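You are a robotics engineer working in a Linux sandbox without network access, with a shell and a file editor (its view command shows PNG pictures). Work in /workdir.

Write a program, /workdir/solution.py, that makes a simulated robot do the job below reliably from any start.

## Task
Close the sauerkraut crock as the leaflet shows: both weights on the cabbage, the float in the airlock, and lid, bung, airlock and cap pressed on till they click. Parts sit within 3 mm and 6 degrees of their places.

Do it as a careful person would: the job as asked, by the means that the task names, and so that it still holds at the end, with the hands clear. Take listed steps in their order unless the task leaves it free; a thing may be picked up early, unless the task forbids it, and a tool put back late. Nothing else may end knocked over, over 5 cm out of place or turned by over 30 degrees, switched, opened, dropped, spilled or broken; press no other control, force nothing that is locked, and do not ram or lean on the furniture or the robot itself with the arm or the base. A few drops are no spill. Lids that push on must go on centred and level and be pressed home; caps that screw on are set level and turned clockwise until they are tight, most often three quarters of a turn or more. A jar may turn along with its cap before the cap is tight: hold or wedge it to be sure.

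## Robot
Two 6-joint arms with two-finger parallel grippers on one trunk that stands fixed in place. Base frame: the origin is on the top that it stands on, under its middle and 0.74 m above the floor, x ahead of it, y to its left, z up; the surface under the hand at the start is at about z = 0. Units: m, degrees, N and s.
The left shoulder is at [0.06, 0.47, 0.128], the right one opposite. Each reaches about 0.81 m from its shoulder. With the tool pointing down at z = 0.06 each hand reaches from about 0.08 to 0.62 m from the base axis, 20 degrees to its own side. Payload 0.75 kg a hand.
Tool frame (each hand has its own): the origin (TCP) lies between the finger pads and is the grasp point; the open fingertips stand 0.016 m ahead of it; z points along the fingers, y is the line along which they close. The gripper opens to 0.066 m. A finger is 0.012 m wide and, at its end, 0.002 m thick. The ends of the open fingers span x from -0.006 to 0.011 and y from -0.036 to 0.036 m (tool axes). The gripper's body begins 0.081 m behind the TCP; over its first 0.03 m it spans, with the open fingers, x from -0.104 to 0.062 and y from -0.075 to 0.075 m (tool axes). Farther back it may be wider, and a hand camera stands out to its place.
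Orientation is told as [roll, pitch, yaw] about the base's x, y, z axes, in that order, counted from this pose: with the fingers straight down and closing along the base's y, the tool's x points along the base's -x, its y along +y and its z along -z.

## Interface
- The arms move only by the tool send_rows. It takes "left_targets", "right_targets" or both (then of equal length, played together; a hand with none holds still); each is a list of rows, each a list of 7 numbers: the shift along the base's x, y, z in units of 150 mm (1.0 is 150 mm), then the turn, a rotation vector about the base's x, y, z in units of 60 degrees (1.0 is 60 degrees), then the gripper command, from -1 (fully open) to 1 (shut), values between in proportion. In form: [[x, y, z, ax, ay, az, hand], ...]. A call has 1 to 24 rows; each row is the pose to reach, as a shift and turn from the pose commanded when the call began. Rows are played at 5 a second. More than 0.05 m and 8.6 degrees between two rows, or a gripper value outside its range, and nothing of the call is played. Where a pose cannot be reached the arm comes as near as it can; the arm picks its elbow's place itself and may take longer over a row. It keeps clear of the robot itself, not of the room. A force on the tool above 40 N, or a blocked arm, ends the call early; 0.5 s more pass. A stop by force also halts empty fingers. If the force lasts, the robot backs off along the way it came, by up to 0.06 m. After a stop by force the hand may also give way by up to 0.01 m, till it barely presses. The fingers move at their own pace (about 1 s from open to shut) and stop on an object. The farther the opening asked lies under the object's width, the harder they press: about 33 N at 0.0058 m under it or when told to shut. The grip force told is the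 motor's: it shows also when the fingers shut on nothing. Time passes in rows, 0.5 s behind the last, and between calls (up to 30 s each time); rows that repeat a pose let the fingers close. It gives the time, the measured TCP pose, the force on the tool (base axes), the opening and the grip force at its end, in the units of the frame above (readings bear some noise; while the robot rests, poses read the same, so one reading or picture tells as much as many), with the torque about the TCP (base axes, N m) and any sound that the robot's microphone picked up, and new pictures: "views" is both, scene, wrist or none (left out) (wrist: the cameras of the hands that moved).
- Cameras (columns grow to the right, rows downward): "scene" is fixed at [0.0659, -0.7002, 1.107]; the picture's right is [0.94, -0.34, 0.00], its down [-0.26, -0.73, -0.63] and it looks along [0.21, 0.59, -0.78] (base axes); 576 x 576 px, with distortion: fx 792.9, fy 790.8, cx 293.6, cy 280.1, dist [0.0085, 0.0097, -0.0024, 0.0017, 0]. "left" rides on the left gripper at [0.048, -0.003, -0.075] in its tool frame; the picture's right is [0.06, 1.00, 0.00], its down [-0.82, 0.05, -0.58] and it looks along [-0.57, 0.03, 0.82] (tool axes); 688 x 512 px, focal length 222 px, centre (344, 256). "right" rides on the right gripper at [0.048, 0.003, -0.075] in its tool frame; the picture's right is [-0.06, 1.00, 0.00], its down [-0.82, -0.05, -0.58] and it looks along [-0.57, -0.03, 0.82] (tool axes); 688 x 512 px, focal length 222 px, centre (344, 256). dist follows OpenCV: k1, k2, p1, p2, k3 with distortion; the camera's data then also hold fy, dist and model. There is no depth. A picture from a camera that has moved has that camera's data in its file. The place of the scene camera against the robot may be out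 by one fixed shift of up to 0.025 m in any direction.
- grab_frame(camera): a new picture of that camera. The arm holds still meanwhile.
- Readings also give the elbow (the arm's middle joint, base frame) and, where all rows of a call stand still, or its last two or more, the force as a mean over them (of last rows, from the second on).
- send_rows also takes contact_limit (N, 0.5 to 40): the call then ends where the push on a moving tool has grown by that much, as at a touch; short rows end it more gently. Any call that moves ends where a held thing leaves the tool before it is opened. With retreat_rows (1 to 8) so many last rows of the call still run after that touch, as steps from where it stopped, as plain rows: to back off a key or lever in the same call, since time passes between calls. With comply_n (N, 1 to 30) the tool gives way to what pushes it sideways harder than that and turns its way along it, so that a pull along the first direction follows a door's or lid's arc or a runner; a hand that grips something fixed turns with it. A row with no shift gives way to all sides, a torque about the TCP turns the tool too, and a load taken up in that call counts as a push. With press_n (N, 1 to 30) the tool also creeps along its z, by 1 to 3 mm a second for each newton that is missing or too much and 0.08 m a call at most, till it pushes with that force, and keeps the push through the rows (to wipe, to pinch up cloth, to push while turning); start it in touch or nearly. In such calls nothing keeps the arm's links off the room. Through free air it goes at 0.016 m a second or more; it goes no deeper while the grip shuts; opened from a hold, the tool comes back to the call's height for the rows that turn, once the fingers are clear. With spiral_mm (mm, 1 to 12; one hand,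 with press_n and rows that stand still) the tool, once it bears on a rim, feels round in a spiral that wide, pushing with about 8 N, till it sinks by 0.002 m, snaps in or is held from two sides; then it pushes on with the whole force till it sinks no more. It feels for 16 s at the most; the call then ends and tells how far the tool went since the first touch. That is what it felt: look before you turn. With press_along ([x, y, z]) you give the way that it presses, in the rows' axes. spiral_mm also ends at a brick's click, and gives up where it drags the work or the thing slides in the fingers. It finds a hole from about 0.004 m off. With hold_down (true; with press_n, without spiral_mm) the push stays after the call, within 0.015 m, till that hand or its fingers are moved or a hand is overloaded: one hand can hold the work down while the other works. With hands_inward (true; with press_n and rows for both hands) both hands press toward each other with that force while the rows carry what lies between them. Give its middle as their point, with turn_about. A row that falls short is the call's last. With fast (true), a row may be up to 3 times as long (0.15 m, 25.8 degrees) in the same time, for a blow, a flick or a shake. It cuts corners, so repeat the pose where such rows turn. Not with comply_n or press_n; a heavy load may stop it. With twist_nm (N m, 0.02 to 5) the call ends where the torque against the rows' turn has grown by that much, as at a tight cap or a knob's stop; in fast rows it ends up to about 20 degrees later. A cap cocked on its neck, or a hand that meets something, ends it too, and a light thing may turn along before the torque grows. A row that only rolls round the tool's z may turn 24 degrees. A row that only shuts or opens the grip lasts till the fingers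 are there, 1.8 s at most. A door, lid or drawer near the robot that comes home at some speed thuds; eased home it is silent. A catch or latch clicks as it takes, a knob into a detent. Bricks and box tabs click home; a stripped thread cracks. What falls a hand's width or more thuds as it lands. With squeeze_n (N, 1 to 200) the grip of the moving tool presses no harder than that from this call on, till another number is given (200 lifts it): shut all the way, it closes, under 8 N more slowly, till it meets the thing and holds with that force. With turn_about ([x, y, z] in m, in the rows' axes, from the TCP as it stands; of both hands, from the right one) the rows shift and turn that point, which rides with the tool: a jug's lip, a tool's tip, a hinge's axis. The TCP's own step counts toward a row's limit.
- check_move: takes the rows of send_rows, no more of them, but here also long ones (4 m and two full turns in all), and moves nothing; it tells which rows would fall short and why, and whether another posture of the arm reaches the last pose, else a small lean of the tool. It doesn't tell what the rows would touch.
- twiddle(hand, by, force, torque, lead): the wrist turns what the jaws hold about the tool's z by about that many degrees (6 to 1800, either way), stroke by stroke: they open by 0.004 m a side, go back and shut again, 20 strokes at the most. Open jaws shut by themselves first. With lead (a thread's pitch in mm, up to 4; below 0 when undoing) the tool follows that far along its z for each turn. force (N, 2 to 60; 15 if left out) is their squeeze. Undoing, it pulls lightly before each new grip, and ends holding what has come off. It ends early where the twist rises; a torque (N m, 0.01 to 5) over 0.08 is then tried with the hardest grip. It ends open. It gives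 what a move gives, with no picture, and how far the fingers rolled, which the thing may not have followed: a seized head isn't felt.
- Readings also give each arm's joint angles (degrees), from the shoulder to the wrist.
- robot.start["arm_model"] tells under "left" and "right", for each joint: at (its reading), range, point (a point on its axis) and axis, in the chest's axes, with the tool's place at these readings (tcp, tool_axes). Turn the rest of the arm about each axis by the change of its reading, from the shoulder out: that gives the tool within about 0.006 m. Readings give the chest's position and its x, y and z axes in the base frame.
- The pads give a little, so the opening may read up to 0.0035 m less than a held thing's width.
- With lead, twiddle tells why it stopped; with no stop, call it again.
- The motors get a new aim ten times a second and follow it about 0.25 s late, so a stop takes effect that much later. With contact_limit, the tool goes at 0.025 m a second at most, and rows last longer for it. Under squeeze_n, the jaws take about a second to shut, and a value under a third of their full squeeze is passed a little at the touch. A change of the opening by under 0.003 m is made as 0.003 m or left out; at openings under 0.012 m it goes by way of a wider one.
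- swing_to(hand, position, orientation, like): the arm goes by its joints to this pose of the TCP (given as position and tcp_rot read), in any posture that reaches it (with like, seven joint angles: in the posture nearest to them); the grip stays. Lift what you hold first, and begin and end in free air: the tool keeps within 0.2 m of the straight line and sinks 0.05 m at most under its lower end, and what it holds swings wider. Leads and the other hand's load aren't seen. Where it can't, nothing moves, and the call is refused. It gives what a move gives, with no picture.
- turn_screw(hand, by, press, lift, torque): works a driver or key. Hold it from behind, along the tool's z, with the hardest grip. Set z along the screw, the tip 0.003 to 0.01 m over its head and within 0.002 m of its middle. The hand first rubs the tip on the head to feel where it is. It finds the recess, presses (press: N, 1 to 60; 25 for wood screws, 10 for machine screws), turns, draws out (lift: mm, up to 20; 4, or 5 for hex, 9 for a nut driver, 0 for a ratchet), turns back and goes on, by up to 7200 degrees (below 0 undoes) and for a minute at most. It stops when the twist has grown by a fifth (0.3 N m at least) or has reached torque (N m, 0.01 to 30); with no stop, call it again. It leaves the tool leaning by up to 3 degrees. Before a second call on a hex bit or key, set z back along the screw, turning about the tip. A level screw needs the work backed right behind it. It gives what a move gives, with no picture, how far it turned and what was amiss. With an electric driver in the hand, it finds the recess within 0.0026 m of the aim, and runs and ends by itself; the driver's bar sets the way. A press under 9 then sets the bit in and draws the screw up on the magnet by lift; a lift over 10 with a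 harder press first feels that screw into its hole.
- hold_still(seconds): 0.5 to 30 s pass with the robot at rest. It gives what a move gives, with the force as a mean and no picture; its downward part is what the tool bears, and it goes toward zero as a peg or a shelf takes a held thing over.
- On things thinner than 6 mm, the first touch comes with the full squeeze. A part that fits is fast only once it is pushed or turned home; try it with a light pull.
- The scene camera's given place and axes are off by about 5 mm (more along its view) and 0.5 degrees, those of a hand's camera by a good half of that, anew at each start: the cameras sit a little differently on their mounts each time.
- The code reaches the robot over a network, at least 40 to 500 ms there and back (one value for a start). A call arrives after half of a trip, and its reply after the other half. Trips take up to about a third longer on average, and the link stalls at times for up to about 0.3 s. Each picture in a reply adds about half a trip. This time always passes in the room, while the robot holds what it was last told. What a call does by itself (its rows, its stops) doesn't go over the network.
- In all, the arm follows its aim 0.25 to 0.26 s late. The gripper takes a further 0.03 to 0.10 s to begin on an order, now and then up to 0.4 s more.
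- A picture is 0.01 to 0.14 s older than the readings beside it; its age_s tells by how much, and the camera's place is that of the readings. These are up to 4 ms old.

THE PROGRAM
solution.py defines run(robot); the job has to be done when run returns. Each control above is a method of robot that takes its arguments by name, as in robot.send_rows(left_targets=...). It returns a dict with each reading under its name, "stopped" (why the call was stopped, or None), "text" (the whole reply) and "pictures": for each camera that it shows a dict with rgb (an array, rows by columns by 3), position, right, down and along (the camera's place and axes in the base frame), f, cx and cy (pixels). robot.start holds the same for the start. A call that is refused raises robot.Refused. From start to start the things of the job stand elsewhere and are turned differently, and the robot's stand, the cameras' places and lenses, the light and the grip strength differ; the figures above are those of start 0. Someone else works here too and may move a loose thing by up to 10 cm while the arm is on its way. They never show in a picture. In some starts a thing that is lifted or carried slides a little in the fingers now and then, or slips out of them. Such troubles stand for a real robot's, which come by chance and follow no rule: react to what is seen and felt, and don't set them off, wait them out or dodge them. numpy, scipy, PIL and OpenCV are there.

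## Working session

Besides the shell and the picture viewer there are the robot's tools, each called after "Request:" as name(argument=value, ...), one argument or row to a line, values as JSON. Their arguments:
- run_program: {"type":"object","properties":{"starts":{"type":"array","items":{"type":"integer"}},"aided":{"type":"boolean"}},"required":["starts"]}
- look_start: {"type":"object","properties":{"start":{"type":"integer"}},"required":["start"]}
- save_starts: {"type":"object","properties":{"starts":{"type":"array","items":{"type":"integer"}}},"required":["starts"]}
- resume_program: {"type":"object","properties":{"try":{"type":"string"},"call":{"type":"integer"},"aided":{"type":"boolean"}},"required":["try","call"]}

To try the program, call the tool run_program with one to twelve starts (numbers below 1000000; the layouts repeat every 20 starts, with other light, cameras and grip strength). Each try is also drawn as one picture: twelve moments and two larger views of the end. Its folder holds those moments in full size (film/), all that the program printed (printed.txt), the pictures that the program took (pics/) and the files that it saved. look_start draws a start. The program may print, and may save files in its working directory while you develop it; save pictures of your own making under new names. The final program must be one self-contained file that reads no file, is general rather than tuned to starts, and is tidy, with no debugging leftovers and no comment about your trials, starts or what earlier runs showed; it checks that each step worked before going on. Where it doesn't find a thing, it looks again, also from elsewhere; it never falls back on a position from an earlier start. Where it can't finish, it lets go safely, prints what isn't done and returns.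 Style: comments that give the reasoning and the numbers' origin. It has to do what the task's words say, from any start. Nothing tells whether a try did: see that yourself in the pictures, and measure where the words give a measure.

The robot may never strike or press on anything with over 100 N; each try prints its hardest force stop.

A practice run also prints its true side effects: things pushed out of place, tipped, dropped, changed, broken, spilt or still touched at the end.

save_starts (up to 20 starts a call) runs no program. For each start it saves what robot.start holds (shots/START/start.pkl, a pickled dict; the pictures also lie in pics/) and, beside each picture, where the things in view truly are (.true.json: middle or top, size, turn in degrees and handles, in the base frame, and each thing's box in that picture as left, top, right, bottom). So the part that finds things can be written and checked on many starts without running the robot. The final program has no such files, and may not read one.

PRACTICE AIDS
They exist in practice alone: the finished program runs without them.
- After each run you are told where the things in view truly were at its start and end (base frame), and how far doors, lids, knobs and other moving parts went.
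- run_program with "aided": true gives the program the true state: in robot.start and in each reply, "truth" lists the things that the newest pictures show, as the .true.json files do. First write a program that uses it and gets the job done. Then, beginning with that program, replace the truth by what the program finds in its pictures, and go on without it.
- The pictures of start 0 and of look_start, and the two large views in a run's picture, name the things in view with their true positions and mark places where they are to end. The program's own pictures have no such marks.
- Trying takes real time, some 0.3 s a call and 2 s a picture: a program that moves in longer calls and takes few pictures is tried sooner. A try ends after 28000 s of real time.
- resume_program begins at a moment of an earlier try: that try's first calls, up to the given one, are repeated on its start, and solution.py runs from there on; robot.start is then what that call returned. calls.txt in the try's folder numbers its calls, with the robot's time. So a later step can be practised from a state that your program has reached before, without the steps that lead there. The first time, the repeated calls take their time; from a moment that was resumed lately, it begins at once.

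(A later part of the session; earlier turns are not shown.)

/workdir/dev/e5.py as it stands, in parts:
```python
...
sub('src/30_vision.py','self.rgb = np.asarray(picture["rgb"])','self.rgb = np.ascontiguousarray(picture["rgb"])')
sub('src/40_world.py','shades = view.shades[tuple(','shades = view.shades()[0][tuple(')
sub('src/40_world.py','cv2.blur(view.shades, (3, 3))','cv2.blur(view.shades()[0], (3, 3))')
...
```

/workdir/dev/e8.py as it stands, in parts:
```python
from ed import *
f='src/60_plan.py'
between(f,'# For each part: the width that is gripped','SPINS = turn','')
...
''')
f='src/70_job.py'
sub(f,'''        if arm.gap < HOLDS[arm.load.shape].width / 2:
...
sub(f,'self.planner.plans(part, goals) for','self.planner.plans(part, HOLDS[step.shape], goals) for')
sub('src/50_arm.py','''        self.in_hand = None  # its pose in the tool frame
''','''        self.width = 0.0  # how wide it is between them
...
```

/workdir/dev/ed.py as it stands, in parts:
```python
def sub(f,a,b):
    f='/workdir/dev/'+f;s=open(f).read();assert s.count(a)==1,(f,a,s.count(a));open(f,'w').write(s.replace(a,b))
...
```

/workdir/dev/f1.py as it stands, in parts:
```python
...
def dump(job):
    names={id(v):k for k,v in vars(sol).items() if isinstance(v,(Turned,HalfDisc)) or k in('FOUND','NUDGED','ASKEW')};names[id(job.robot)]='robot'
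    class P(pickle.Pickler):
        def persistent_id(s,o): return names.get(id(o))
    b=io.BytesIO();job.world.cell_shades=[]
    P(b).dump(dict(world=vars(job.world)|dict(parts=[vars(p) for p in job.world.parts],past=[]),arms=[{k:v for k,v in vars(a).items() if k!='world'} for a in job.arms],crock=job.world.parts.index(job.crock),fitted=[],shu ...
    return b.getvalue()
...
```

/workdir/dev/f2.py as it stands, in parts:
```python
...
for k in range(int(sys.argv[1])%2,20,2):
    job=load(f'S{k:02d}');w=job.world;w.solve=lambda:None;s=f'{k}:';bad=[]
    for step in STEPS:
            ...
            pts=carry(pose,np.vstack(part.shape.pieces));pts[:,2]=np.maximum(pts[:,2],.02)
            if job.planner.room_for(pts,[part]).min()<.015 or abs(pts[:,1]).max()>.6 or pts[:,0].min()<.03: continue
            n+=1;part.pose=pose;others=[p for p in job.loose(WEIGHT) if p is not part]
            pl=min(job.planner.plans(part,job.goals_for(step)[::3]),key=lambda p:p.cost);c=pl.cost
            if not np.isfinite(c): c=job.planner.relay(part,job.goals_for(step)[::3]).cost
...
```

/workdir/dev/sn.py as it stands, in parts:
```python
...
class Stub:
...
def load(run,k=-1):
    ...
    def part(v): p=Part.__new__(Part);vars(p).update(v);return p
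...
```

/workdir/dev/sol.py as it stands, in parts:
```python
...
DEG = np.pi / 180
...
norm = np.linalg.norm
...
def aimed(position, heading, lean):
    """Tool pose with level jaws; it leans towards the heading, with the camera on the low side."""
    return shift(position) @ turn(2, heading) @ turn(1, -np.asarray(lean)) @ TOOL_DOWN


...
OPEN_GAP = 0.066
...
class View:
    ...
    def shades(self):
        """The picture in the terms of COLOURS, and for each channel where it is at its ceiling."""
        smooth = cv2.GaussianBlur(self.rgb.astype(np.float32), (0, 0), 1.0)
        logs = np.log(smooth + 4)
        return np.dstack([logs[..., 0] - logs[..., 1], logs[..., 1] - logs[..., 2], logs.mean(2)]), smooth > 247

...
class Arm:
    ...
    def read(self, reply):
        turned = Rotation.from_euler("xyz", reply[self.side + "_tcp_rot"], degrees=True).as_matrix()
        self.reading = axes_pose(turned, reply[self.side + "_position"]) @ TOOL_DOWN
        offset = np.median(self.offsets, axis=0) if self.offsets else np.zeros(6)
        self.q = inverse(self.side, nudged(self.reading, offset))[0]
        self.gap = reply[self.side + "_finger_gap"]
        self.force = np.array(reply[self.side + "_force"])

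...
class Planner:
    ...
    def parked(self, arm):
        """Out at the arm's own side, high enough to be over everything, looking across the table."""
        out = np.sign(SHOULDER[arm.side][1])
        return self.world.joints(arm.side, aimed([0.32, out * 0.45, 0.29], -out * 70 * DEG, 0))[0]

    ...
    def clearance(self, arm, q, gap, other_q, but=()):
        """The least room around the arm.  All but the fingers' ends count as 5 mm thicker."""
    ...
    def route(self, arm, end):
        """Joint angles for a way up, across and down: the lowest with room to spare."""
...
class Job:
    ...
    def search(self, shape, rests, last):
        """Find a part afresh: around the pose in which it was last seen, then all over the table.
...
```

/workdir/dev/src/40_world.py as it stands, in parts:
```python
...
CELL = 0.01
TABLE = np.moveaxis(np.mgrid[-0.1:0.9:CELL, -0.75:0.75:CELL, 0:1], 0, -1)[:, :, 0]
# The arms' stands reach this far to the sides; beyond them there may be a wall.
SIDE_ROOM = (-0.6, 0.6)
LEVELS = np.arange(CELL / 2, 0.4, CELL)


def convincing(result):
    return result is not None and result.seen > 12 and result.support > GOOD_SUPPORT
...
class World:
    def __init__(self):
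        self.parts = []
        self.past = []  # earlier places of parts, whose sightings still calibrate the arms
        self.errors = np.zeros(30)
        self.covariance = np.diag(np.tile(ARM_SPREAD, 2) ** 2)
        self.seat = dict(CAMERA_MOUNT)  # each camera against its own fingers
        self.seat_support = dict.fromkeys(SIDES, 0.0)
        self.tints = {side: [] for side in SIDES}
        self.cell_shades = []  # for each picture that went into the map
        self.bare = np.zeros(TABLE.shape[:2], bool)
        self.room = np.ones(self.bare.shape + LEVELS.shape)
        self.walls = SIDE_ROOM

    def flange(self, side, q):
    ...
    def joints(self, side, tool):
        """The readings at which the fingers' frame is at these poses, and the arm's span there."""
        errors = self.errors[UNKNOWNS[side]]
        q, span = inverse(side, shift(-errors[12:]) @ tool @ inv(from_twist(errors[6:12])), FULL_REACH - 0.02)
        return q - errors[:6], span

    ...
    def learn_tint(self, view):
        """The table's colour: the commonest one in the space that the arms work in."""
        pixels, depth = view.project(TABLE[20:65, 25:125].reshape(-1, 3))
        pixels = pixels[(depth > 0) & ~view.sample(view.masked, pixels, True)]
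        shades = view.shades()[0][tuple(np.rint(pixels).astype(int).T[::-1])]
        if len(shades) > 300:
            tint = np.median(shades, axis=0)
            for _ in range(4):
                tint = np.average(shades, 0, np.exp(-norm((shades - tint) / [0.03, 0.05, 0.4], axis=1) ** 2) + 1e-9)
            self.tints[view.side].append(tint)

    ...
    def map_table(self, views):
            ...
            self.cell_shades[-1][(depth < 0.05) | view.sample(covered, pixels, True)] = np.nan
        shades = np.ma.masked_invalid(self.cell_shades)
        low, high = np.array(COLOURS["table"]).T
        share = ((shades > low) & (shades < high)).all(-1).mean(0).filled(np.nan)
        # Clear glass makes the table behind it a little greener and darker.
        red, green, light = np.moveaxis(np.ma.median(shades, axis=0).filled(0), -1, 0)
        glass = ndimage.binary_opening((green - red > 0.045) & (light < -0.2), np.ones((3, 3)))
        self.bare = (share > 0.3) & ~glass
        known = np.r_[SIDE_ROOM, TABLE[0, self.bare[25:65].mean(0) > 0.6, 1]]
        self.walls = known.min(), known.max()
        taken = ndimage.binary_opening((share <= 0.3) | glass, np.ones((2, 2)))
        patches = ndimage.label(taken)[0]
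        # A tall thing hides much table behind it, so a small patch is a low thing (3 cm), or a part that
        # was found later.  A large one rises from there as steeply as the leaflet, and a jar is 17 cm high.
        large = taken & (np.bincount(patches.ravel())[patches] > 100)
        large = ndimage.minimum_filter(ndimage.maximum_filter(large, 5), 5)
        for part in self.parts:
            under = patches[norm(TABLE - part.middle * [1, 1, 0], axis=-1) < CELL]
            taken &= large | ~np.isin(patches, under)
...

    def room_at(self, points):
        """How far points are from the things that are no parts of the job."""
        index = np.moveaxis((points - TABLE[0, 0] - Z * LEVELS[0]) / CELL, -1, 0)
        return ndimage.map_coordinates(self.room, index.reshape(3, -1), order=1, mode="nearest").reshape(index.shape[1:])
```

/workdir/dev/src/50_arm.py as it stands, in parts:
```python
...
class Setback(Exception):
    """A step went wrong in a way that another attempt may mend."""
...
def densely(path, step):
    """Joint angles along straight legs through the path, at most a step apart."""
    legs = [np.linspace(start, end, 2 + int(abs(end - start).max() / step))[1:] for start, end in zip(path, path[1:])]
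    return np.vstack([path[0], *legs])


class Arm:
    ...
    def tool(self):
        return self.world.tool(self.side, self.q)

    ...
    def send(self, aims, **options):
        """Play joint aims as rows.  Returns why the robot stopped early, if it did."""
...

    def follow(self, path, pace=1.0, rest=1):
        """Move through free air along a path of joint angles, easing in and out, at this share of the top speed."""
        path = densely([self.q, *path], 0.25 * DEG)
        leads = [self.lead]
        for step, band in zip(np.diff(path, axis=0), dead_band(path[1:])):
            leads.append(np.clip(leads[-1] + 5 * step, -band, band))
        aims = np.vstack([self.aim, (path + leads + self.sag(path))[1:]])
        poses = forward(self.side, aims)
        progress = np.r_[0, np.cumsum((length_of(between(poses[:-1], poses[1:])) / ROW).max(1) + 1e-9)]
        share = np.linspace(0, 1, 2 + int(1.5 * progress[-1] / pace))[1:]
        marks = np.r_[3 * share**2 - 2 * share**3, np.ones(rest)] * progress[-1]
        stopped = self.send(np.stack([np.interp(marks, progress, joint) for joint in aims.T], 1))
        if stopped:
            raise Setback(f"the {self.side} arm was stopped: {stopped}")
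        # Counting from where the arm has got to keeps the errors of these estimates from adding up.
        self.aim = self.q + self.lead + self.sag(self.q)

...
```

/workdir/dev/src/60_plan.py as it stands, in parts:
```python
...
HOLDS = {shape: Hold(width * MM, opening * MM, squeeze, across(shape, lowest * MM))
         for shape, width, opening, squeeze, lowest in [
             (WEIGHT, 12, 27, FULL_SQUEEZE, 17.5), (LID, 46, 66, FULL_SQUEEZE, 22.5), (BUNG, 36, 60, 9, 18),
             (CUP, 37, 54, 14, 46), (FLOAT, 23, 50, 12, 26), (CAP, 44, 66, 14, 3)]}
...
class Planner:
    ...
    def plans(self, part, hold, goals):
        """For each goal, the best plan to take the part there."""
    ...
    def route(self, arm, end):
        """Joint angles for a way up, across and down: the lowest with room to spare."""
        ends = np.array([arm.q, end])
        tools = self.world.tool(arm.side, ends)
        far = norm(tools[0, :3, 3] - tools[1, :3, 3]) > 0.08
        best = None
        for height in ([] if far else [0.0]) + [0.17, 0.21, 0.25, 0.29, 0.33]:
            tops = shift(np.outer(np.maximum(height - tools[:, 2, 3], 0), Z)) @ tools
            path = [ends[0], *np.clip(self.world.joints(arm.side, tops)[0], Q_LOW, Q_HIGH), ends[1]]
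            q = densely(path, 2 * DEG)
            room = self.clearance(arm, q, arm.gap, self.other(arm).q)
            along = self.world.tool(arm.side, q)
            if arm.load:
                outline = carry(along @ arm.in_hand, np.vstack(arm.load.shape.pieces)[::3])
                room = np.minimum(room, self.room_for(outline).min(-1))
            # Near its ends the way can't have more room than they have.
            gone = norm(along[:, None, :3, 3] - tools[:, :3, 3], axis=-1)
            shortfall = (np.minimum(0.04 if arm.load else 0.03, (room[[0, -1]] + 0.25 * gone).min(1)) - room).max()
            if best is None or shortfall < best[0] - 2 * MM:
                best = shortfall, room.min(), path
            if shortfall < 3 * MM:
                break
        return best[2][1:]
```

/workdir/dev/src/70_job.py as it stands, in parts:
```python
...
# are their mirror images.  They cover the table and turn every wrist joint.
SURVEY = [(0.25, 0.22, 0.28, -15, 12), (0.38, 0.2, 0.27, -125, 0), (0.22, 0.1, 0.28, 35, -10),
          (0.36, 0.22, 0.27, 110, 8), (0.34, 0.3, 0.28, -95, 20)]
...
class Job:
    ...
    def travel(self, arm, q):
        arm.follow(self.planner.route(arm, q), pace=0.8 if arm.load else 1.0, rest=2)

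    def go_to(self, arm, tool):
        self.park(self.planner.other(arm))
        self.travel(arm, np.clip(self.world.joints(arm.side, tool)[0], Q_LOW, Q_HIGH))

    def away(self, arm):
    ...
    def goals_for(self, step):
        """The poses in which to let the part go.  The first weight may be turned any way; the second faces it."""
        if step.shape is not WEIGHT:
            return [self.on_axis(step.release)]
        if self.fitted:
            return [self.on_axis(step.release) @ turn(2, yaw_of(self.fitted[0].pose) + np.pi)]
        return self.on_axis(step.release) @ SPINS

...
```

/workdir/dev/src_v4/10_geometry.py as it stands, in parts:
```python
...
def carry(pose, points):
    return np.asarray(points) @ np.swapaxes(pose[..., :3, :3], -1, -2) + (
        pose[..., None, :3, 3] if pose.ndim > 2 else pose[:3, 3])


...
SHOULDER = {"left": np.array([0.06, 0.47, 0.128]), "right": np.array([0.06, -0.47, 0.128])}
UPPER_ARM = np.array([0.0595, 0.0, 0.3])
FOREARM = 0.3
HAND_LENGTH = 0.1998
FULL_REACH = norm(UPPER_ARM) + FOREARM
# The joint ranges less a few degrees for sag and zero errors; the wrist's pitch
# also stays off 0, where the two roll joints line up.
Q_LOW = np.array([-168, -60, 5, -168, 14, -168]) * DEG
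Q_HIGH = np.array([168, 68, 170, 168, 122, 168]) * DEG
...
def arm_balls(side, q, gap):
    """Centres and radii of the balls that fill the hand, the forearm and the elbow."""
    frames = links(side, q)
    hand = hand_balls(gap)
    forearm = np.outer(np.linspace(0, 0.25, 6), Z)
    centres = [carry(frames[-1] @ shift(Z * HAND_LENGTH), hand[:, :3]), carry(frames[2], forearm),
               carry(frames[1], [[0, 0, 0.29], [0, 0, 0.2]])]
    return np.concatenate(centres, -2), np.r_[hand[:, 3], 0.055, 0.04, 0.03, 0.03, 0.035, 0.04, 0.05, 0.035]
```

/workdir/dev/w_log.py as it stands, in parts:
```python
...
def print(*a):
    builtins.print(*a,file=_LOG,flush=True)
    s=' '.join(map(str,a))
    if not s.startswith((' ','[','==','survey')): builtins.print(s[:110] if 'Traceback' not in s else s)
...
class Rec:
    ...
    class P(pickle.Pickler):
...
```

```bash
cd /workdir/dev; cp -r src src_v5; python3 - <<'E'
from ed import *
f='src/40_world.py'
sub(f,'''# The arms' stands reach this far to the sides; beyond them there may be a wall.
SIDE_ROOM = (-0.6, 0.6)
''','''# The arms' stands reach this far to the sides; beyond them there may be a wall.
SIDE_ROOM = 0.585
''')
sub(f,"self.walls = SIDE_ROOM\n","self.walls = -SIDE_ROOM, SIDE_ROOM\n")
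sub(f,'''        known = np.r_[SIDE_ROOM, TABLE[0, self.bare[25:65].mean(0) > 0.6, 1]]
        self.walls = known.min(), known.max()
''','''        self.find_walls(shades)
''')
sub(f,'''    def room_at(self, points):''','''    def find_walls(self, shades):
        """A wall may have the table's colour, so one is assumed at each of the table's side edges.

        Such an edge shows as a step in the shades that all views agree on, all along the table."""
        steps = np.ma.median((shades[:, 30:65, 2:] - shades[:, 30:65, :-2]) / SHADE_SPREAD, axis=(0, 1))
        steps, places = norm(steps.filled(0), axis=1), TABLE[0, 1:-1, 1]
        edges = [out * places[np.argmax(steps * (out * places > SIDE_ROOM - 0.03))] for out in (-1, 1)]
        self.walls = np.maximum(edges, SIDE_ROOM) * [-1, 1]

    def room_at(self, points):''')
sub(f,"np.exp(-norm((shades - tint) / [0.03, 0.05, 0.4], axis=1) ** 2)","np.exp(-norm((shades - tint) / SHADE_SPREAD, axis=1) ** 2)")
sub(f,"LEVELS = np.arange(CELL / 2, 0.4, CELL)\n","LEVELS = np.arange(CELL / 2, 0.4, CELL)\n# How much the table's shades vary with its grain and the light.\nSHADE_SPREAD = np.array([0.03, 0.05, 0.4])\n")
f='src/50_arm.py'
sub(f,'''        if stopped:
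            raise Setback(f"the {self.side} arm was stopped: {stopped}")
''','''        if stopped and "blocked" in stopped:
            # A few degrees back along the way take the arm off what it has met.
            self.send(aims[abs(path - self.q).max(1).argmin()::-8][:4])
        if stopped:
            raise Setback(f"the {self.side} arm was stopped: {stopped}")
''')
f='src/70_job.py'
sub(f,'''        arm.follow(self.planner.route(arm, q), pace=0.8 if arm.load else 1.0, rest=2)
''','''        try:
            arm.follow(self.planner.route(arm, q), pace=0.8 if arm.load else 1.0, rest=2)
        except Setback:
            self.planner.shunned.append(self.world.tool(arm.side, q))
            raise
''')
E
./build.sh; python3 - <<'E'
from sn import *
import warnings
D=pickle.load(open('/workdir/tmp/wl.pkl','rb'));w=World();W={}
for (k,run),sh in sorted(D.items()):
    w.find_walls(np.ma.masked_invalid(sh[:,:,5:-5]));print(k,np.round(w.walls,3),end='; ');W[k]=w.walls
pickle.dump(W,open('/workdir/tmp/walls.pkl','wb'))
job=load('S13');job.world=job.planner.world=World()
for a in job.arms: a.world=job.world
arm=job.arms[0];P=job.planner
print()
for x,y,z,h,l in SURVEY:
    q=job.world.joints('left',aimed([x,y,z],h*DEG,l*DEG))[0];print(np.round(q/DEG),P.clearance(arm,q,OPEN_GAP,P.parked(job.arms[1])))
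print(P.clearance(arm,P.parked(arm),OPEN_GAP,P.parked(job.arms[1])))
E
```

```text
0 [-0.58  0.73]; 1 [-0.61  0.69]; 2 [-0.62  0.69]; 3 [-0.58  0.73]; 4 [-0.66  0.64]; 5 [-0.62  0.69]; 6 [-0.71  0.6 ]; 7 [-0.72  0.6 ]; 8 [-0.61  0.69]; 8 [-0.61  0.69]; 8 [-0.62  0.69]; 9 [-0.61  0.69]; 9 [-0.61  0.69]; 10 [-0.62  0.69]; 10 [-0.62  0.69]; 11 [-0.61  0.7 ]; 11 [-0.62  0.69]; 11 [-0.61  0.69]; 11 [-0.61  0.69]; 12 [-0.61  0.69]; 12 [-0.61  0.69]; 13 [-0.71  0.59]; 13 [-0.71  0.59]; 14 [-0.71  0.59]; 14 [-0.71  0.59]; 15 [-0.61  0.69]; 15 [-0.61  0.69]; 16 [-0.71  0.59]; 16 [-0.71  0.59]; 17 [-0.61  0.69]; 17 [-0.61  0.69]; 18 [-0.58  0.73]; 18 [-0.58  0.73]; 19 [-0.71  0.6 ]; 19 [-0.71  0.59]; 
[-58. -14.  96.   8.  89. -42.] 0.005628495786386842
[-40.  13.  65.  -0. 102.  85.] 0.1069895561696011
[-62.   9.  70. -10. 100. -99.] 0.10334333747177188
[ -42.   12.   67.    4.  108. -151.] 0.10515719114324529
[-20. -10.  94. -19.  91.  74.] 0.047780336604776145
0.057422272355929616
```

```bash
cd /workdir/dev; python3 - <<'E'
from ed import *
f='src/10_geometry.py'
sub(f,'''FULL_REACH = norm(UPPER_ARM) + FOREARM
''','''FULL_REACH = norm(UPPER_ARM) + FOREARM
# The back of the elbow as a ball: how far up the upper arm it is, and its radius.
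ELBOW_BACK = (0.29, 0.05)
''')
sub(f,'''               carry(frames[1], [[0, 0, 0.29], [0, 0, 0.2]])]
    return np.concatenate(centres, -2), np.r_[hand[:, 3], 0.055, 0.04, 0.03, 0.03, 0.035, 0.04, 0.05, 0.035]''','''               carry(frames[1], np.outer([ELBOW_BACK[0], 0.2], Z))]
    return np.concatenate(centres, -2), np.r_[hand[:, 3], 0.055, 0.04, 0.03, 0.03, 0.035, 0.04, ELBOW_BACK[1], 0.035]''')
f='src/50_arm.py'
sub(f,'''    def follow(self, path, pace=1.0, rest=1):''','''    def off_walls(self, path):
        """The path with the upper arm leant back no farther than the walls allow; the forearm keeps its slope."""
        sideways = np.sin(path[:, 0])
        room = abs(np.where(sideways > 0, *self.world.walls) - SHOULDER[self.side][1]) - ELBOW_BACK[1]
        limit = np.arcsin(room / np.maximum(ELBOW_BACK[0] * abs(sideways), room))
        return path + np.outer(np.maximum(-limit - path[:, 1], 0), [0, 1, -1, 0, 0, 0])

    def follow(self, path, pace=1.0, rest=1):''')
sub(f,"path = densely([self.q, *path], 0.25 * DEG)","path = self.off_walls(densely([self.q, *path], 0.25 * DEG))")
f='src/60_plan.py'
sub(f,"q = densely(path, 2 * DEG)","q = arm.off_walls(densely(path, 2 * DEG))")
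f='src/70_job.py'
sub(f,"SURVEY = [(0.25, 0.22, 0.28, -15, 12)","SURVEY = [(0.27, 0.21, 0.28, -15, 12)")
f='f2.py'
sub(f,"job=load(f'S{k:02d}');w=job.world;","job=load(f'S{k:02d}');w=job.world;w.walls=pickle.load(open('/workdir/tmp/walls.pkl','rb'))[k];")
sub(f,"job.planner.plans(part,job.goals_for(step)[::3])","job.planner.plans(part,HOLDS[part.shape],job.goals_for(step)[::3])")
sub(f,"abs(pts[:,1]).max()>.6 or","pts[:,1].max()>w.walls[1]-.015 or pts[:,1].min()<w.walls[0]+.015 or")
E
./build.sh; (OMP_NUM_THREADS=1 timeout 570 python3 f2.py 0 3 > ../tmp/f2a.txt 2>&1 &  OMP_NUM_THREADS=1 timeout 570 python3 f2.py 1 3 > ../tmp/f2b.txt 2>&1; wait); cat ../tmp/f2a.txt ../tmp/f2b.txt
```

```text
0: weight 0.9 weight 1.0 lid 2.1 bung 1.5 airlock 3.8 float 2.7 cap 5.5 
     bad []
2: weight 0.8 weight 1.5 lid 0.6 bung 1.8 airlock 3.7 float 2.9 cap 4.5 
     bad []
4: weight 1.0 weight 1.4 lid 1.0 bung 2.1 airlock 3.1 float 2.9 cap 5.6 
     bad []
6: weight 2.2 weight 3.1 lid 0.7 bung 3.2 airlock 3.3 float 4.5 cap 3.4 
     bad []
8: weight 0.7 weight 1.1 lid 4.1 bung 1.7 airlock inf/7.8 float 2.6 cap inf/8.5 
     bad [('airlock', 724, -37, 69), ('airlock', 730, -94, 45)]
10: weight 0.7 weight 1.1 lid 1.2 bung 2.2 airlock 3.0 float 3.5 cap 5.3 
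     bad []
12: weight 1.2 weight 1.7 lid 0.6 bung 1.7 airlock 3.0 float 2.8 cap 2.7 
     bad []
14: weight 1.0 weight 1.9 lid 0.3 bung 2.0 airlock 3.7 float 3.4 cap 3.1 
     bad []
16: weight 2.1 weight 2.5 lid 0.4 bung 2.9 airlock 13.6/3.3 float 5.0 cap 6.5 
     bad []
18: weight 0.8 weight 1.1 lid 1.7 bung 2.1 airlock 10.3/6.4 float 3.3 cap 8.1 
     bad [('airlock', 669, 37, -111)]
1: weight 1.3 weight 1.8 lid 0.5 bung 2.1 airlock 12.6/3.5 float 3.2 cap 4.0 
     bad []
3: weight 0.7 weight 0.8 lid 1.3 bung 1.7 airlock inf/7.7 float 2.6 cap 4.5 
     bad [('airlock', 675, 13, -2)]
5: weight 0.8 weight 1.3 lid 0.6 bung 2.1 airlock 3.5 float 3.4 cap 4.3 
     bad []
7: weight 0.9 weight 1.4 lid 0.5 bung 2.3 airlock 3.3 float 3.7 cap 3.4 
     bad []
9: weight 0.9 weight 0.9 lid 1.7 bung 2.3 airlock inf/10.5 float 3.5 cap 5.8 
     bad []
11: weight 1.3 weight 1.3 lid 0.6 bung 2.6 airlock 28.7/12.0 float 3.9 cap 3.7 
     bad [('airlock', 722, -102, -111)]
13: weight 1.4 weight 1.9 lid 0.3 bung 2.4 airlock 3.9 float 3.5 cap 3.8 
     bad []
15: weight 1.0 weight 1.5 lid 1.5 bung 1.8 airlock 12.6/5.7 float 3.0 cap 3.6 
     bad []
17: weight 2.8 weight 3.7 lid 2.2 bung 3.7 airlock 3.5 float 4.7 cap 6.9 
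     bad []
19: weight 2.7 weight 3.3 lid 0.5 bung 3.9 airlock 11.9/6.9 float 5.8 cap 2.9 
     bad []
```

```bash
cd /workdir/dev; grep -n "Setback\|left the tool\|== \|found\|held float\|slip" ../runs/026_start338/detail.txt | cut -c1-230; cat ../runs/026_start338/printed.txt | head -30
```

```text
12:== take weight left  0.7 lean 10 at [185. 158.   7.] to [406. 117.  99.]
17:== insert weight at 98.5 q [-49.  24.  75.   3.  71. -19.] lean 10
25:== take weight left  1.0 lean 0 at [373. 311.   8.] to [406. 117.  99.]
30:== insert weight at 98.7 q [-42.  28.  68.  -0.  82. -11.] lean 0
38:== take lid left  1.6 lean 30 at [ 354. -130.   18.] to [406. 117. 128.]
42:  [115] send_rows: stopped in row 10 (left hand): the held thing left the tool; the commanded pose is now the measured one []
43:Setback: the left arm was stopped: stopped in row 10 (left hand): the held thing left the tool; the commanded pose is now the measured one
45:   found [120..125] lid level [ 355. -133.   18.] err[-8.2 -0.6  0.5] tilt 0.0/0
46:== take lid left  2.8 lean 30 at [ 355. -133.   18.] to [406. 117. 128.]
51:== insert lid at 127.7 q [ -41.    9.   97.  -13.   46. -154.] lean 29
52:  [147] send_rows: stopped in row 9 (left hand): the held thing left the tool; the commanded pose is now the measured one ['heard: thud']
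53:Setback: the left arm was stopped: stopped in row 9 (left hand): the held thing left the tool; the commanded pose is now the measured one
55:   found [152..157] lid level [ 340. -113.   18.] err[-7.4  0.3  0.3] tilt 0.1/0
56:== take lid left  2.2 lean 30 at [ 340. -113.   18.] to [406. 117. 128.]
61:== insert lid at 127.6 q [-47.   9.  95.   4.  45.  -8.] lean 29
75:== take bung left  1.6 lean 15 at [393. 466.  13.] to [406. 117. 149.]
80:== insert bung at 149.3 q [-46.  17.  77.   1.  70.  -5.] lean 15
95:== take airlock right  6.3 lean 45 at [580.  31.  18.] to [187. 268.  18.]
100:== aside airlock
104:== take airlock left  1.9 lean 45 at [178. 230.  19.] to [406. 117. 153.]
108:  [282] send_rows: stopped in row 7 (left hand): the held thing left the tool; the commanded pose is now the measured one []
109:Setback: the left arm was stopped: stopped in row 7 (left hand): the held thing left the tool; the commanded pose is now the measured one
110:   found [287..291] airlock level [195. 223.  18.] err[-6.1  0.6 -0.7] tilt 90.0/90
111:== take airlock left  3.3 lean 53 at [195. 223.  18.] to [406. 117. 153.]
116:== insert airlock at 152.9 q [-50.   3.  97.  16.  44. 153.] lean 37
117:  [306] send_rows: stopped in row 1 (left hand): the held thing left the tool; the commanded pose is now the measured one []
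118:Setback: the left arm was stopped: stopped in row 1 (left hand): the held thing left the tool; the commanded pose is now the measured one
119:   found [311..336] airlock level [116. 190.  18.] err[-5.8  0.9 -0.9] tilt 90.1/90
120:== take airlock left  2.1 lean 45 at [116. 190.  18.] to [406. 117. 153.]
125:== insert airlock at 153.2 q [-44.  -0. 104.  -7.  30.  11.] lean 45
139:== take float left  2.2 lean 23 at [506. 379.  18.] to [406. 117. 206.]
142:Setback: the float isn't where it was
143:   found [389..392] float level [480. 314.  18.] err[-6.1 -0.1 -0.1] tilt 0.1/0
144:== take float left  2.7 lean 15 at [480. 314.  18.] to [406. 117. 206.]
148:[406] t774 look l gap 22.2 | held float err[-5.9 -1.1 -1. ] tilt 0.9/0 sup 0.97 slid [ 0.  -0.1 -0.2]mm [0.1 0.1 0. ]deg
149:== insert float at 206.4 q [-46.  17.  65.   1.  80.  -3.] lean 16
150:[408] t780 look l gap 22.1 | crock err[-7.2 -0.4 -0.1] tilt 0.2/0 sup 0.97 | held float err[-7.8 -0.3 -0.5] tilt 0.4/1 sup 0.99 slid [-0.1 -0.1 -1. ]mm [-0.   0.1 -0. ]deg
152:[414] t787 look l gap 22.1 | crock err[-7.3 -0.4 -0.1] tilt 0.2/0 sup 0.97 | held float err[-7.7 -0.5 -0.5] tilt 1.1/0 sup 0.96 slid [ 0.1 -0.1 -0.3]mm [0.1 0.1 0. ]deg
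157:== take cap right  8.7 lean 53 at [ 548. -125.    7.] to [406. 117. 217.]
162:== insert cap at 217.3 q [61. 35. 51. -4. 41.  8.] lean 51
Setback: the left arm was stopped: stopped in row 10 (left hand): the held thing left the tool; the commanded 
Setback: the left arm was stopped: stopped in row 9 (left hand): the held thing left the tool; the commanded p
aside airlock
Setback: the left arm was stopped: stopped in row 7 (left hand): the held thing left the tool; the commanded p
Setback: the left arm was stopped: stopped in row 1 (left hand): the held thing left the tool; the commanded p
Setback: the float isn't where it was
The crock is closed.
END MB 247 cpu 68 t 889.5 calls 481
```

```bash
cd /workdir/dev; for r in ../runs/02[456]*; do echo -n "$(basename $r): "; python3 - $r <<'E'
import sys,re
t=open(sys.argv[1]+'/detail.txt').read().split('\n');cur='';out=[]
for l in t:
    if l.startswith('== take'): cur=' '.join(l.split()[2:4])+re.search(r'lean \d+',l).group(0)[4:]
    if 'send_rows' in l and 'left the tool' in l: out.append('OUT '+cur+('(thud)' if 'thud' in l else ''))
    m=re.search(r'slid \[(.*?)\]mm',l)
    if m and max(abs(float(x)) for x in m.group(1).split())>2.5: out.append('slid '+cur)
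    if "isn't where" in l: out.append('moved '+l.split()[2])
print(', '.join(out))
E
done; sed -n 38,56p ../runs/026_start338/detail.txt | cut -c1-250;  sed -n 104,120p ../runs/026_start338/detail.txt | cut -c1-250
```

```text
024_start209: slid float left 23
024_start210: moved bung
024_start211: 
024_start212: 
024_start214: 
024_start216: moved bung
024_start233: moved bung
024_start237: slid weight left 30, moved crock
024_start248: slid weight left 10, moved crock
024_start255: OUT weight left 1(thud), moved lid
024_start259: 
024_start278: slid weight left 10, slid cap right 52
025_start300: moved weight, OUT lid right 30, slid cap right 38
025_start301: 
025_start302: 
025_start303: moved weight
025_start304: 
025_start305: slid weight left 10, slid weight left 10, moved bung
025_start306: 
025_start307: 
025_start308: moved crock
025_start309: moved bung
025_start311: 
025_start317: slid weight left 30, slid lid right 40, slid lid right 40, moved cap
026_start328: moved weight, moved float
026_start330: 
026_start331: OUT weight left 10, slid weight left 20
026_start332: 
026_start333: 
026_start334: moved weight, slid weight right 0
026_start335: moved weight
026_start336: moved weight, OUT lid right 10, slid lid right 0
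026_start338: OUT lid left 30, OUT lid left 30(thud), OUT airlock left 45, OUT airlock left 53, moved float
026_start339: 
026_start348: OUT weight left 0, moved weight, slid cap right 15
026_start351: slid weight left 20
== take lid left  1.6 lean 30 at [ 354. -130.   18.] to [406. 117. 128.]
[106] t213 look l gap 66.0 | lid err[-8.2 -0.1  0.4] tilt 0.2/0 sup 0.96
[108] t215 look l gap 66.0 | lid err[-8.2 -0.1  0.5] tilt 0.2/0 sup 0.96
   lower 0.9 from [ 4.4  1.9 29.1] via [ 1.   0.2 21.5] [ 1.2 -0.2 17.1] [0.8 0.2 7.7] [-0.5  0.1  0.9] ang [ 0.2  0.1 -0. ] F[-0.1  0.2  2.1]
  [115] send_rows: stopped in row 10 (left hand): the held thing left the tool; the commanded pose is now the measured one []
Setback: the left arm was stopped: stopped in row 10 (left hand): the held thing left the tool; the commanded pose is now the measured one
   glide miss [-0.8  1.7 18.6]mm [-1.5 -0.7  0.4]deg F[-0.1  0.2 -4.7]
   found [120..125] lid level [ 355. -133.   18.] err[-8.2 -0.6  0.5] tilt 0.0/0
== take lid left  2.8 lean 30 at [ 355. -133.   18.] to [406. 117. 128.]
[130] t268 look l gap 65.8 | lid err[-8.4 -0.5  0.4] tilt 0.1/0 sup 1.0
[132] t270 look l gap 65.8 | lid err[-8.5 -0.4  0.4] tilt 0.1/0 sup 1.0
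   lower -1.8 from [ 2.9  1.3 29.8] via [-2.2 -0.6 22.5] [ 0.2 -1.  15.7] [-0.1 -0.2  6.9] [-1.   0.5  0.4] [-1.1  0.7 -1.8] [-1.   0.6 -1.8] [ 0.6 -1.2 -1.1] [ 1.7 -0.2 -1.5] [ 1.2  0.3 -1.7] [-0.3  0.7 -1.8] ang [ 0.6 -0.1  0.1] F[-3.2  6.9  1.4]
[146] t288 look l gap 45.4 | held lid err[-8.7  0.1  0.8] tilt 0.4/0 sup 1.00 slid [ 0. -0.  0.]mm [-0.1 -0.  -0. ]deg
== insert lid at 127.7 q [ -41.    9.   97.  -13.   46. -154.] lean 29
  [147] send_rows: stopped in row 9 (left hand): the held thing left the tool; the commanded pose is now the measured one ['heard: thud']
Setback: the left arm was stopped: stopped in row 9 (left hand): the held thing left the tool; the commanded pose is now the measured one
   glide miss [-9.  14.1  2.4]mm [-1.  -0.5 -0.4]deg F[ 0.2 -0.6 -3.4]
   found [152..157] lid level [ 340. -113.   18.] err[-7.4  0.3  0.3] tilt 0.1/0
== take lid left  2.2 lean 30 at [ 340. -113.   18.] to [406. 117. 128.]
== take airlock left  1.9 lean 45 at [178. 230.  19.] to [406. 117. 153.]
[272] t519 look l gap 53.8 | airlock err[-7.   0.4 -0.2] tilt 90.0/90 sup 0.89
[274] t520 look l gap 53.8 | airlock err[-7.   0.5 -0.2] tilt 90.0/90 sup 0.91
   lower 0.2 from [ 0.7 -0.5 30.5] via [ 0.1  1.1 21.5] [ 0.2  1.1 16.8] [-0.1 -1.6  8.4] [0.1 0.1 2.2] [-0.   0.3  0.2] ang [ 0.2 -0.2  0. ] F[ 0.4 -1.4  1.9]
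  [282] send_rows: stopped in row 7 (left hand): the held thing left the tool; the commanded pose is now the measured one []
Setback: the left arm was stopped: stopped in row 7 (left hand): the held thing left the tool; the commanded pose is now the measured one
   found [287..291] airlock level [195. 223.  18.] err[-6.1  0.6 -0.7] tilt 90.0/90
== take airlock left  3.3 lean 53 at [195. 223.  18.] to [406. 117. 153.]
[295] t566 look l gap 53.8 | airlock err[-6.6  0.4 -0.6] tilt 89.9/90 sup 0.99
[297] t568 look l gap 53.8 | airlock err[-6.8  0.3 -0.6] tilt 89.8/90 sup 0.97
   lower -0.4 from [-0.1 -0.3 29. ] via [-0.1  0.3 20.4] [-0.9  1.1  9.7] [-0.5  0.7  4. ] [ 0.   0.1 -0.4] ang [ 0.1  0.4 -0. ] F[ 0.2 -3.   0.1]
[305] t579 look l gap 35.5 | held airlock err[-6.7  0.1  0.2] tilt 89.5/88 sup 0.99 slid [-0.2 -0.   0. ]mm [-0. -0.  0.]deg
== insert airlock at 152.9 q [-50.   3.  97.  16.  44. 153.] lean 37
  [306] send_rows: stopped in row 1 (left hand): the held thing left the tool; the commanded pose is now the measured one []
Setback: the left arm was stopped: stopped in row 1 (left hand): the held thing left the tool; the commanded pose is now the measured one
   found [311..336] airlock level [116. 190.  18.] err[-5.8  0.9 -0.9] tilt 90.1/90
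== take airlock left  2.1 lean 45 at [116. 190.  18.] to [406. 117. 153.]
```

```bash
cd /workdir/dev; cat src/20_shapes.py
```

```text
# ---------------------------------------------------------------------------
# The parts.  All sizes are in mm, measured by fitting these models to
# hand-camera pictures.  A part's frame has z up as it sits on the crock, with
# the origin under its axis.
# ---------------------------------------------------------------------------
def arc(radius, height, start=0.0, end=2 * np.pi):
    """Points along a level circle, and the step from each to the next."""
    count = int((end - start) / (2 * np.pi) * (24 + 900 * radius))
    step = (end - start) / count
    angle = start + (np.arange(count) + 0.5) * step
    points = np.c_[radius * np.cos(angle), radius * np.sin(angle), np.full(count, height)]
    return points, np.cross(Z, points) * step


def segment(start, end):
    """Points about 3 mm apart along a line, and the step from each to the next."""
    start, end = np.asarray(start, float), np.asarray(end, float)
    count = 2 + int(norm(end - start) / (3 * MM))
    step = (end - start) / count
    return start + (np.arange(count)[:, None] + 0.5) * step, np.tile(step, (count, 1))


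def joined(curves):
    return tuple(np.vstack(each) for each in zip(*curves))


def box_distance(*beyond):
    """Signed distance to a box, from how far a point lies beyond it along each axis."""
    outside = np.sqrt(sum(np.maximum(each, 0) ** 2 for each in beyond))
    return outside + np.minimum(np.maximum.reduce(beyond), 0)


class Turned:
    """A round part, made of tubes (inner radius, outer radius, bottom, top).

    rings are its circular edges (radius, height), barrels the walls whose
    outline shows (radius, bottom, top)."""
    round = True

    def __init__(self, name, colour, tubes, rings, barrels):
        self.name, self.colour = name, colour
        self.tubes = np.array(tubes, float) * MM
        self.rings = [arc(radius * MM, height * MM) for radius, height in rings]
        self.barrels = np.array(barrels, float) * MM
        self.pieces = [np.vstack([arc(outer, low)[0], arc(outer, high)[0]]) for _, outer, low, high in self.tubes]
        self.radius, self.height = self.tubes[:, 1].max(), self.tubes[:, 3].max()
        self.middle = Z * self.height / 2

    def edges(self, eye):
        curves = list(self.rings)
        for radius, low, high in self.barrels:
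            spread = np.arccos(min(1.0, radius / max(norm(eye[:2]), MM)))
            for angle in np.arctan2(eye[1], eye[0]) + np.array([-spread, spread]):
                foot = radius * np.array([np.cos(angle), np.sin(angle), 0])
                curves.append(segment(foot + Z * low, foot + Z * high))
        return joined(curves)

    def distance(self, points):
        r, z = np.hypot(points[..., 0], points[..., 1]), points[..., 2]
        return np.minimum.reduce([
            box_distance(np.maximum(r - outer, inner - r) if inner else r - outer, np.maximum(z - high, low - z))
            for inner, outer, low, high in self.tubes])

    def topped(self, other, height):
        """This shape with another one fast on its axis, at this height."""
        both = copy.copy(self)
        both.tubes = np.vstack([self.tubes, other.tubes + [0, 0, height, height]])
        both.barrels = np.vstack([self.barrels, other.barrels + [0, height, height]])
        both.rings = self.rings + [(points + Z * height, steps) for points, steps in other.rings]
        both.pieces = self.pieces + [piece + Z * height for piece in other.pieces]
        both.height = height + other.height
        both.middle = Z * both.height / 2
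        return both


class HalfDisc:
    """A weight: half a disc on the +y side of its frame, with a bar along x to hold it by."""
    name, colour, round = "weight", "clay", False
    radius, flat, thickness, taper, height = 61.8 * MM, 1.5 * MM, 15 * MM, 1.2 * MM, 31 * MM
    bar_length, bar_width, bar_y = 46 * MM, 12 * MM, 26.3 * MM
    middle = np.array([0, bar_y, thickness / 2])

    def __init__(self):
        curves = []
        for inset, height in ((self.taper, 0), (0, self.thickness)):
            radius, flat = self.radius - inset, self.flat + inset
            cut = np.arcsin(flat / radius)
            curves += [arc(radius, height, cut, np.pi - cut), segment([-radius, flat, height], [radius, flat, height])]
        self.points, self.steps = joined(curves)
        bar = itertools.product(np.array([-0.5, 0.5]) * self.bar_length,
                                np.array([-0.5, 0.5]) * self.bar_width + self.bar_y, (self.thickness, self.height))
        self.pieces = [self.points, np.array(list(bar))]

    def edges(self, eye):
        """The disc's outline only: soft shadows blur the bar's edges and those between two faces."""
        outwards = np.cross(self.steps, Z) / norm(self.steps, axis=1, keepdims=True) - Z * self.taper / self.thickness
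        wall_shows = ((eye - self.points) * outwards).sum(1) > 0
        face_shows = (eye[2] > self.points[:, 2]) == (self.points[:, 2] > 0)
        return self.points[wall_shows != face_shows], self.steps[wall_shows != face_shows]

    def distance(self, points):
        x, y, z = np.moveaxis(points, -1, 0)
        inset = self.taper * np.clip(1 - z / self.thickness, 0, 1)
        disc = box_distance(np.hypot(x, y) - self.radius + inset, self.flat + inset - y, np.maximum(z - self.thickness, -z))
        bar = box_distance(abs(x) - self.bar_length / 2, abs(y - self.bar_y) - self.bar_width / 2,
                           np.maximum(z - self.height, -z))
        return np.minimum(disc, bar)


class Fingers:
    """The straight edges of the open fingers, in the tool frame."""
    round = False
    LINES = [(-0.0027, 0.0003, 0.012), (-0.02, 0.0051, -0.035),
             (0.0098, 0.0022, 0.012), (0.0153, 0.0143, -0.015),
             (-0.001, 0.0, FINGER_TIP), (0.0085, 0.0, FINGER_TIP)]

    def __init__(self, gap):
        self.curves = joined([segment(*ends) for finger in on_fingers(self.LINES, gap)
                              for ends in finger.reshape(-1, 2, 3)])

    def edges(self, eye):
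        return self.curves


RIM, CABBAGE = 135 * MM, 98 * MM
CROCK = Turned("crock", "green", tubes=[(64, 78, 124.6, 135), (64, 74, 8, 130), (0, 74, 8, 98), (0, 71, 0, 20)],
               rings=[(78, 135.1), (63.9, 135.1), (78, 124.6), (64, 98), (74.1, 112.8), (74.1, 108.2), (74.1, 8)],
               barrels=[(74.1, 25, 100)])
WEIGHT = HalfDisc()
LID = Turned("lid", "wood", tubes=[(14, 78, 8, 20), (14, 23, 10, 36), (14, 63, 0, 18)],
             rings=[(78, 20.1), (78, 8), (23, 36), (14, 36.1), (23, 20.1)], barrels=[(23, 22, 35)])
BUNG = Turned("bung", "black", tubes=[(6, 18, 14, 26), (6, 12.5, 0, 24)],
              rings=[(17.5, 25.8), (17.9, 14.2), (6, 26), (12.2, 0.3)], barrels=[(17.9, 15, 25)])
CUP = Turned("airlock", "pale", tubes=[(15.7, 18.5, 22, 77), (0, 18.5, 22, 25), (0, 4.7, 0, 24)],
             rings=[(18.3, 77), (18.3, 22), (3.2, 0.2)], barrels=[(18.3, 24, 75), (4.7, 5, 20)])
FLOAT = Turned("float", "amber", tubes=[(0, 11.4, 0, 35.8)],
               rings=[(10.8, 36), (11.3, 0.3)], barrels=[(11.4, 2, 34)])
CAP = Turned("cap", "red", tubes=[(0, 21.8, 0, 15.8)],
             rings=[(21.7, 15.7), (21.8, 0.4)], barrels=[(21.8, 2, 14)])
LOOSE = (WEIGHT, LID, BUNG, CUP, FLOAT, CAP)


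def resting(shape, tipped):
    """The part on the table, its middle over the origin, tipped about y by this angle."""
    pose = turn(1, tipped) @ shift(-shape.middle)
    return raised(pose, -carry(pose, np.vstack(shape.pieces))[:, 2].min())


# How each part can lie.  The first way is the usual one; the others follow a fall.
UPRIGHT, LYING, UPSIDE_DOWN = 0.0, np.pi / 2, np.pi
RESTS = {shape: [resting(shape, angle) for angle in angles] for shape, angles in {
    CROCK: [UPRIGHT], WEIGHT: [UPRIGHT], LID: [UPRIGHT], BUNG: [UPRIGHT, UPSIDE_DOWN, LYING],
    CUP: [LYING, UPSIDE_DOWN], FLOAT: [UPRIGHT, LYING], CAP: [UPRIGHT]}.items()}


def lies(pose):
    return abs(pose[2, 2]) < 0.7


def upturned(pose):
    return pose[2, 2] < -0.7


def yaw_of(pose):
    """The way that a lying part's axis points, or else its x axis."""
    return np.arctan2(*pose[1::-1, 2 if lies(pose) else 0])


def levelled(shape, pose, rests):
    """The nearest of these ways of resting, slid and turned on its floor to where the pose is."""
    middle = carry(pose, shape.middle)
    rest = min(rests, key=lambda rest: abs(lean_of(rest) - lean_of(pose))
               + 10 * abs(carry(rest, shape.middle)[2] - middle[2]))
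    return (shift(middle * [1, 1, 0]) @ turn(2, yaw_of(pose) - yaw_of(rest))
            @ shift(carry(rest, shape.middle) * [-1, -1, 0]) @ rest)
```

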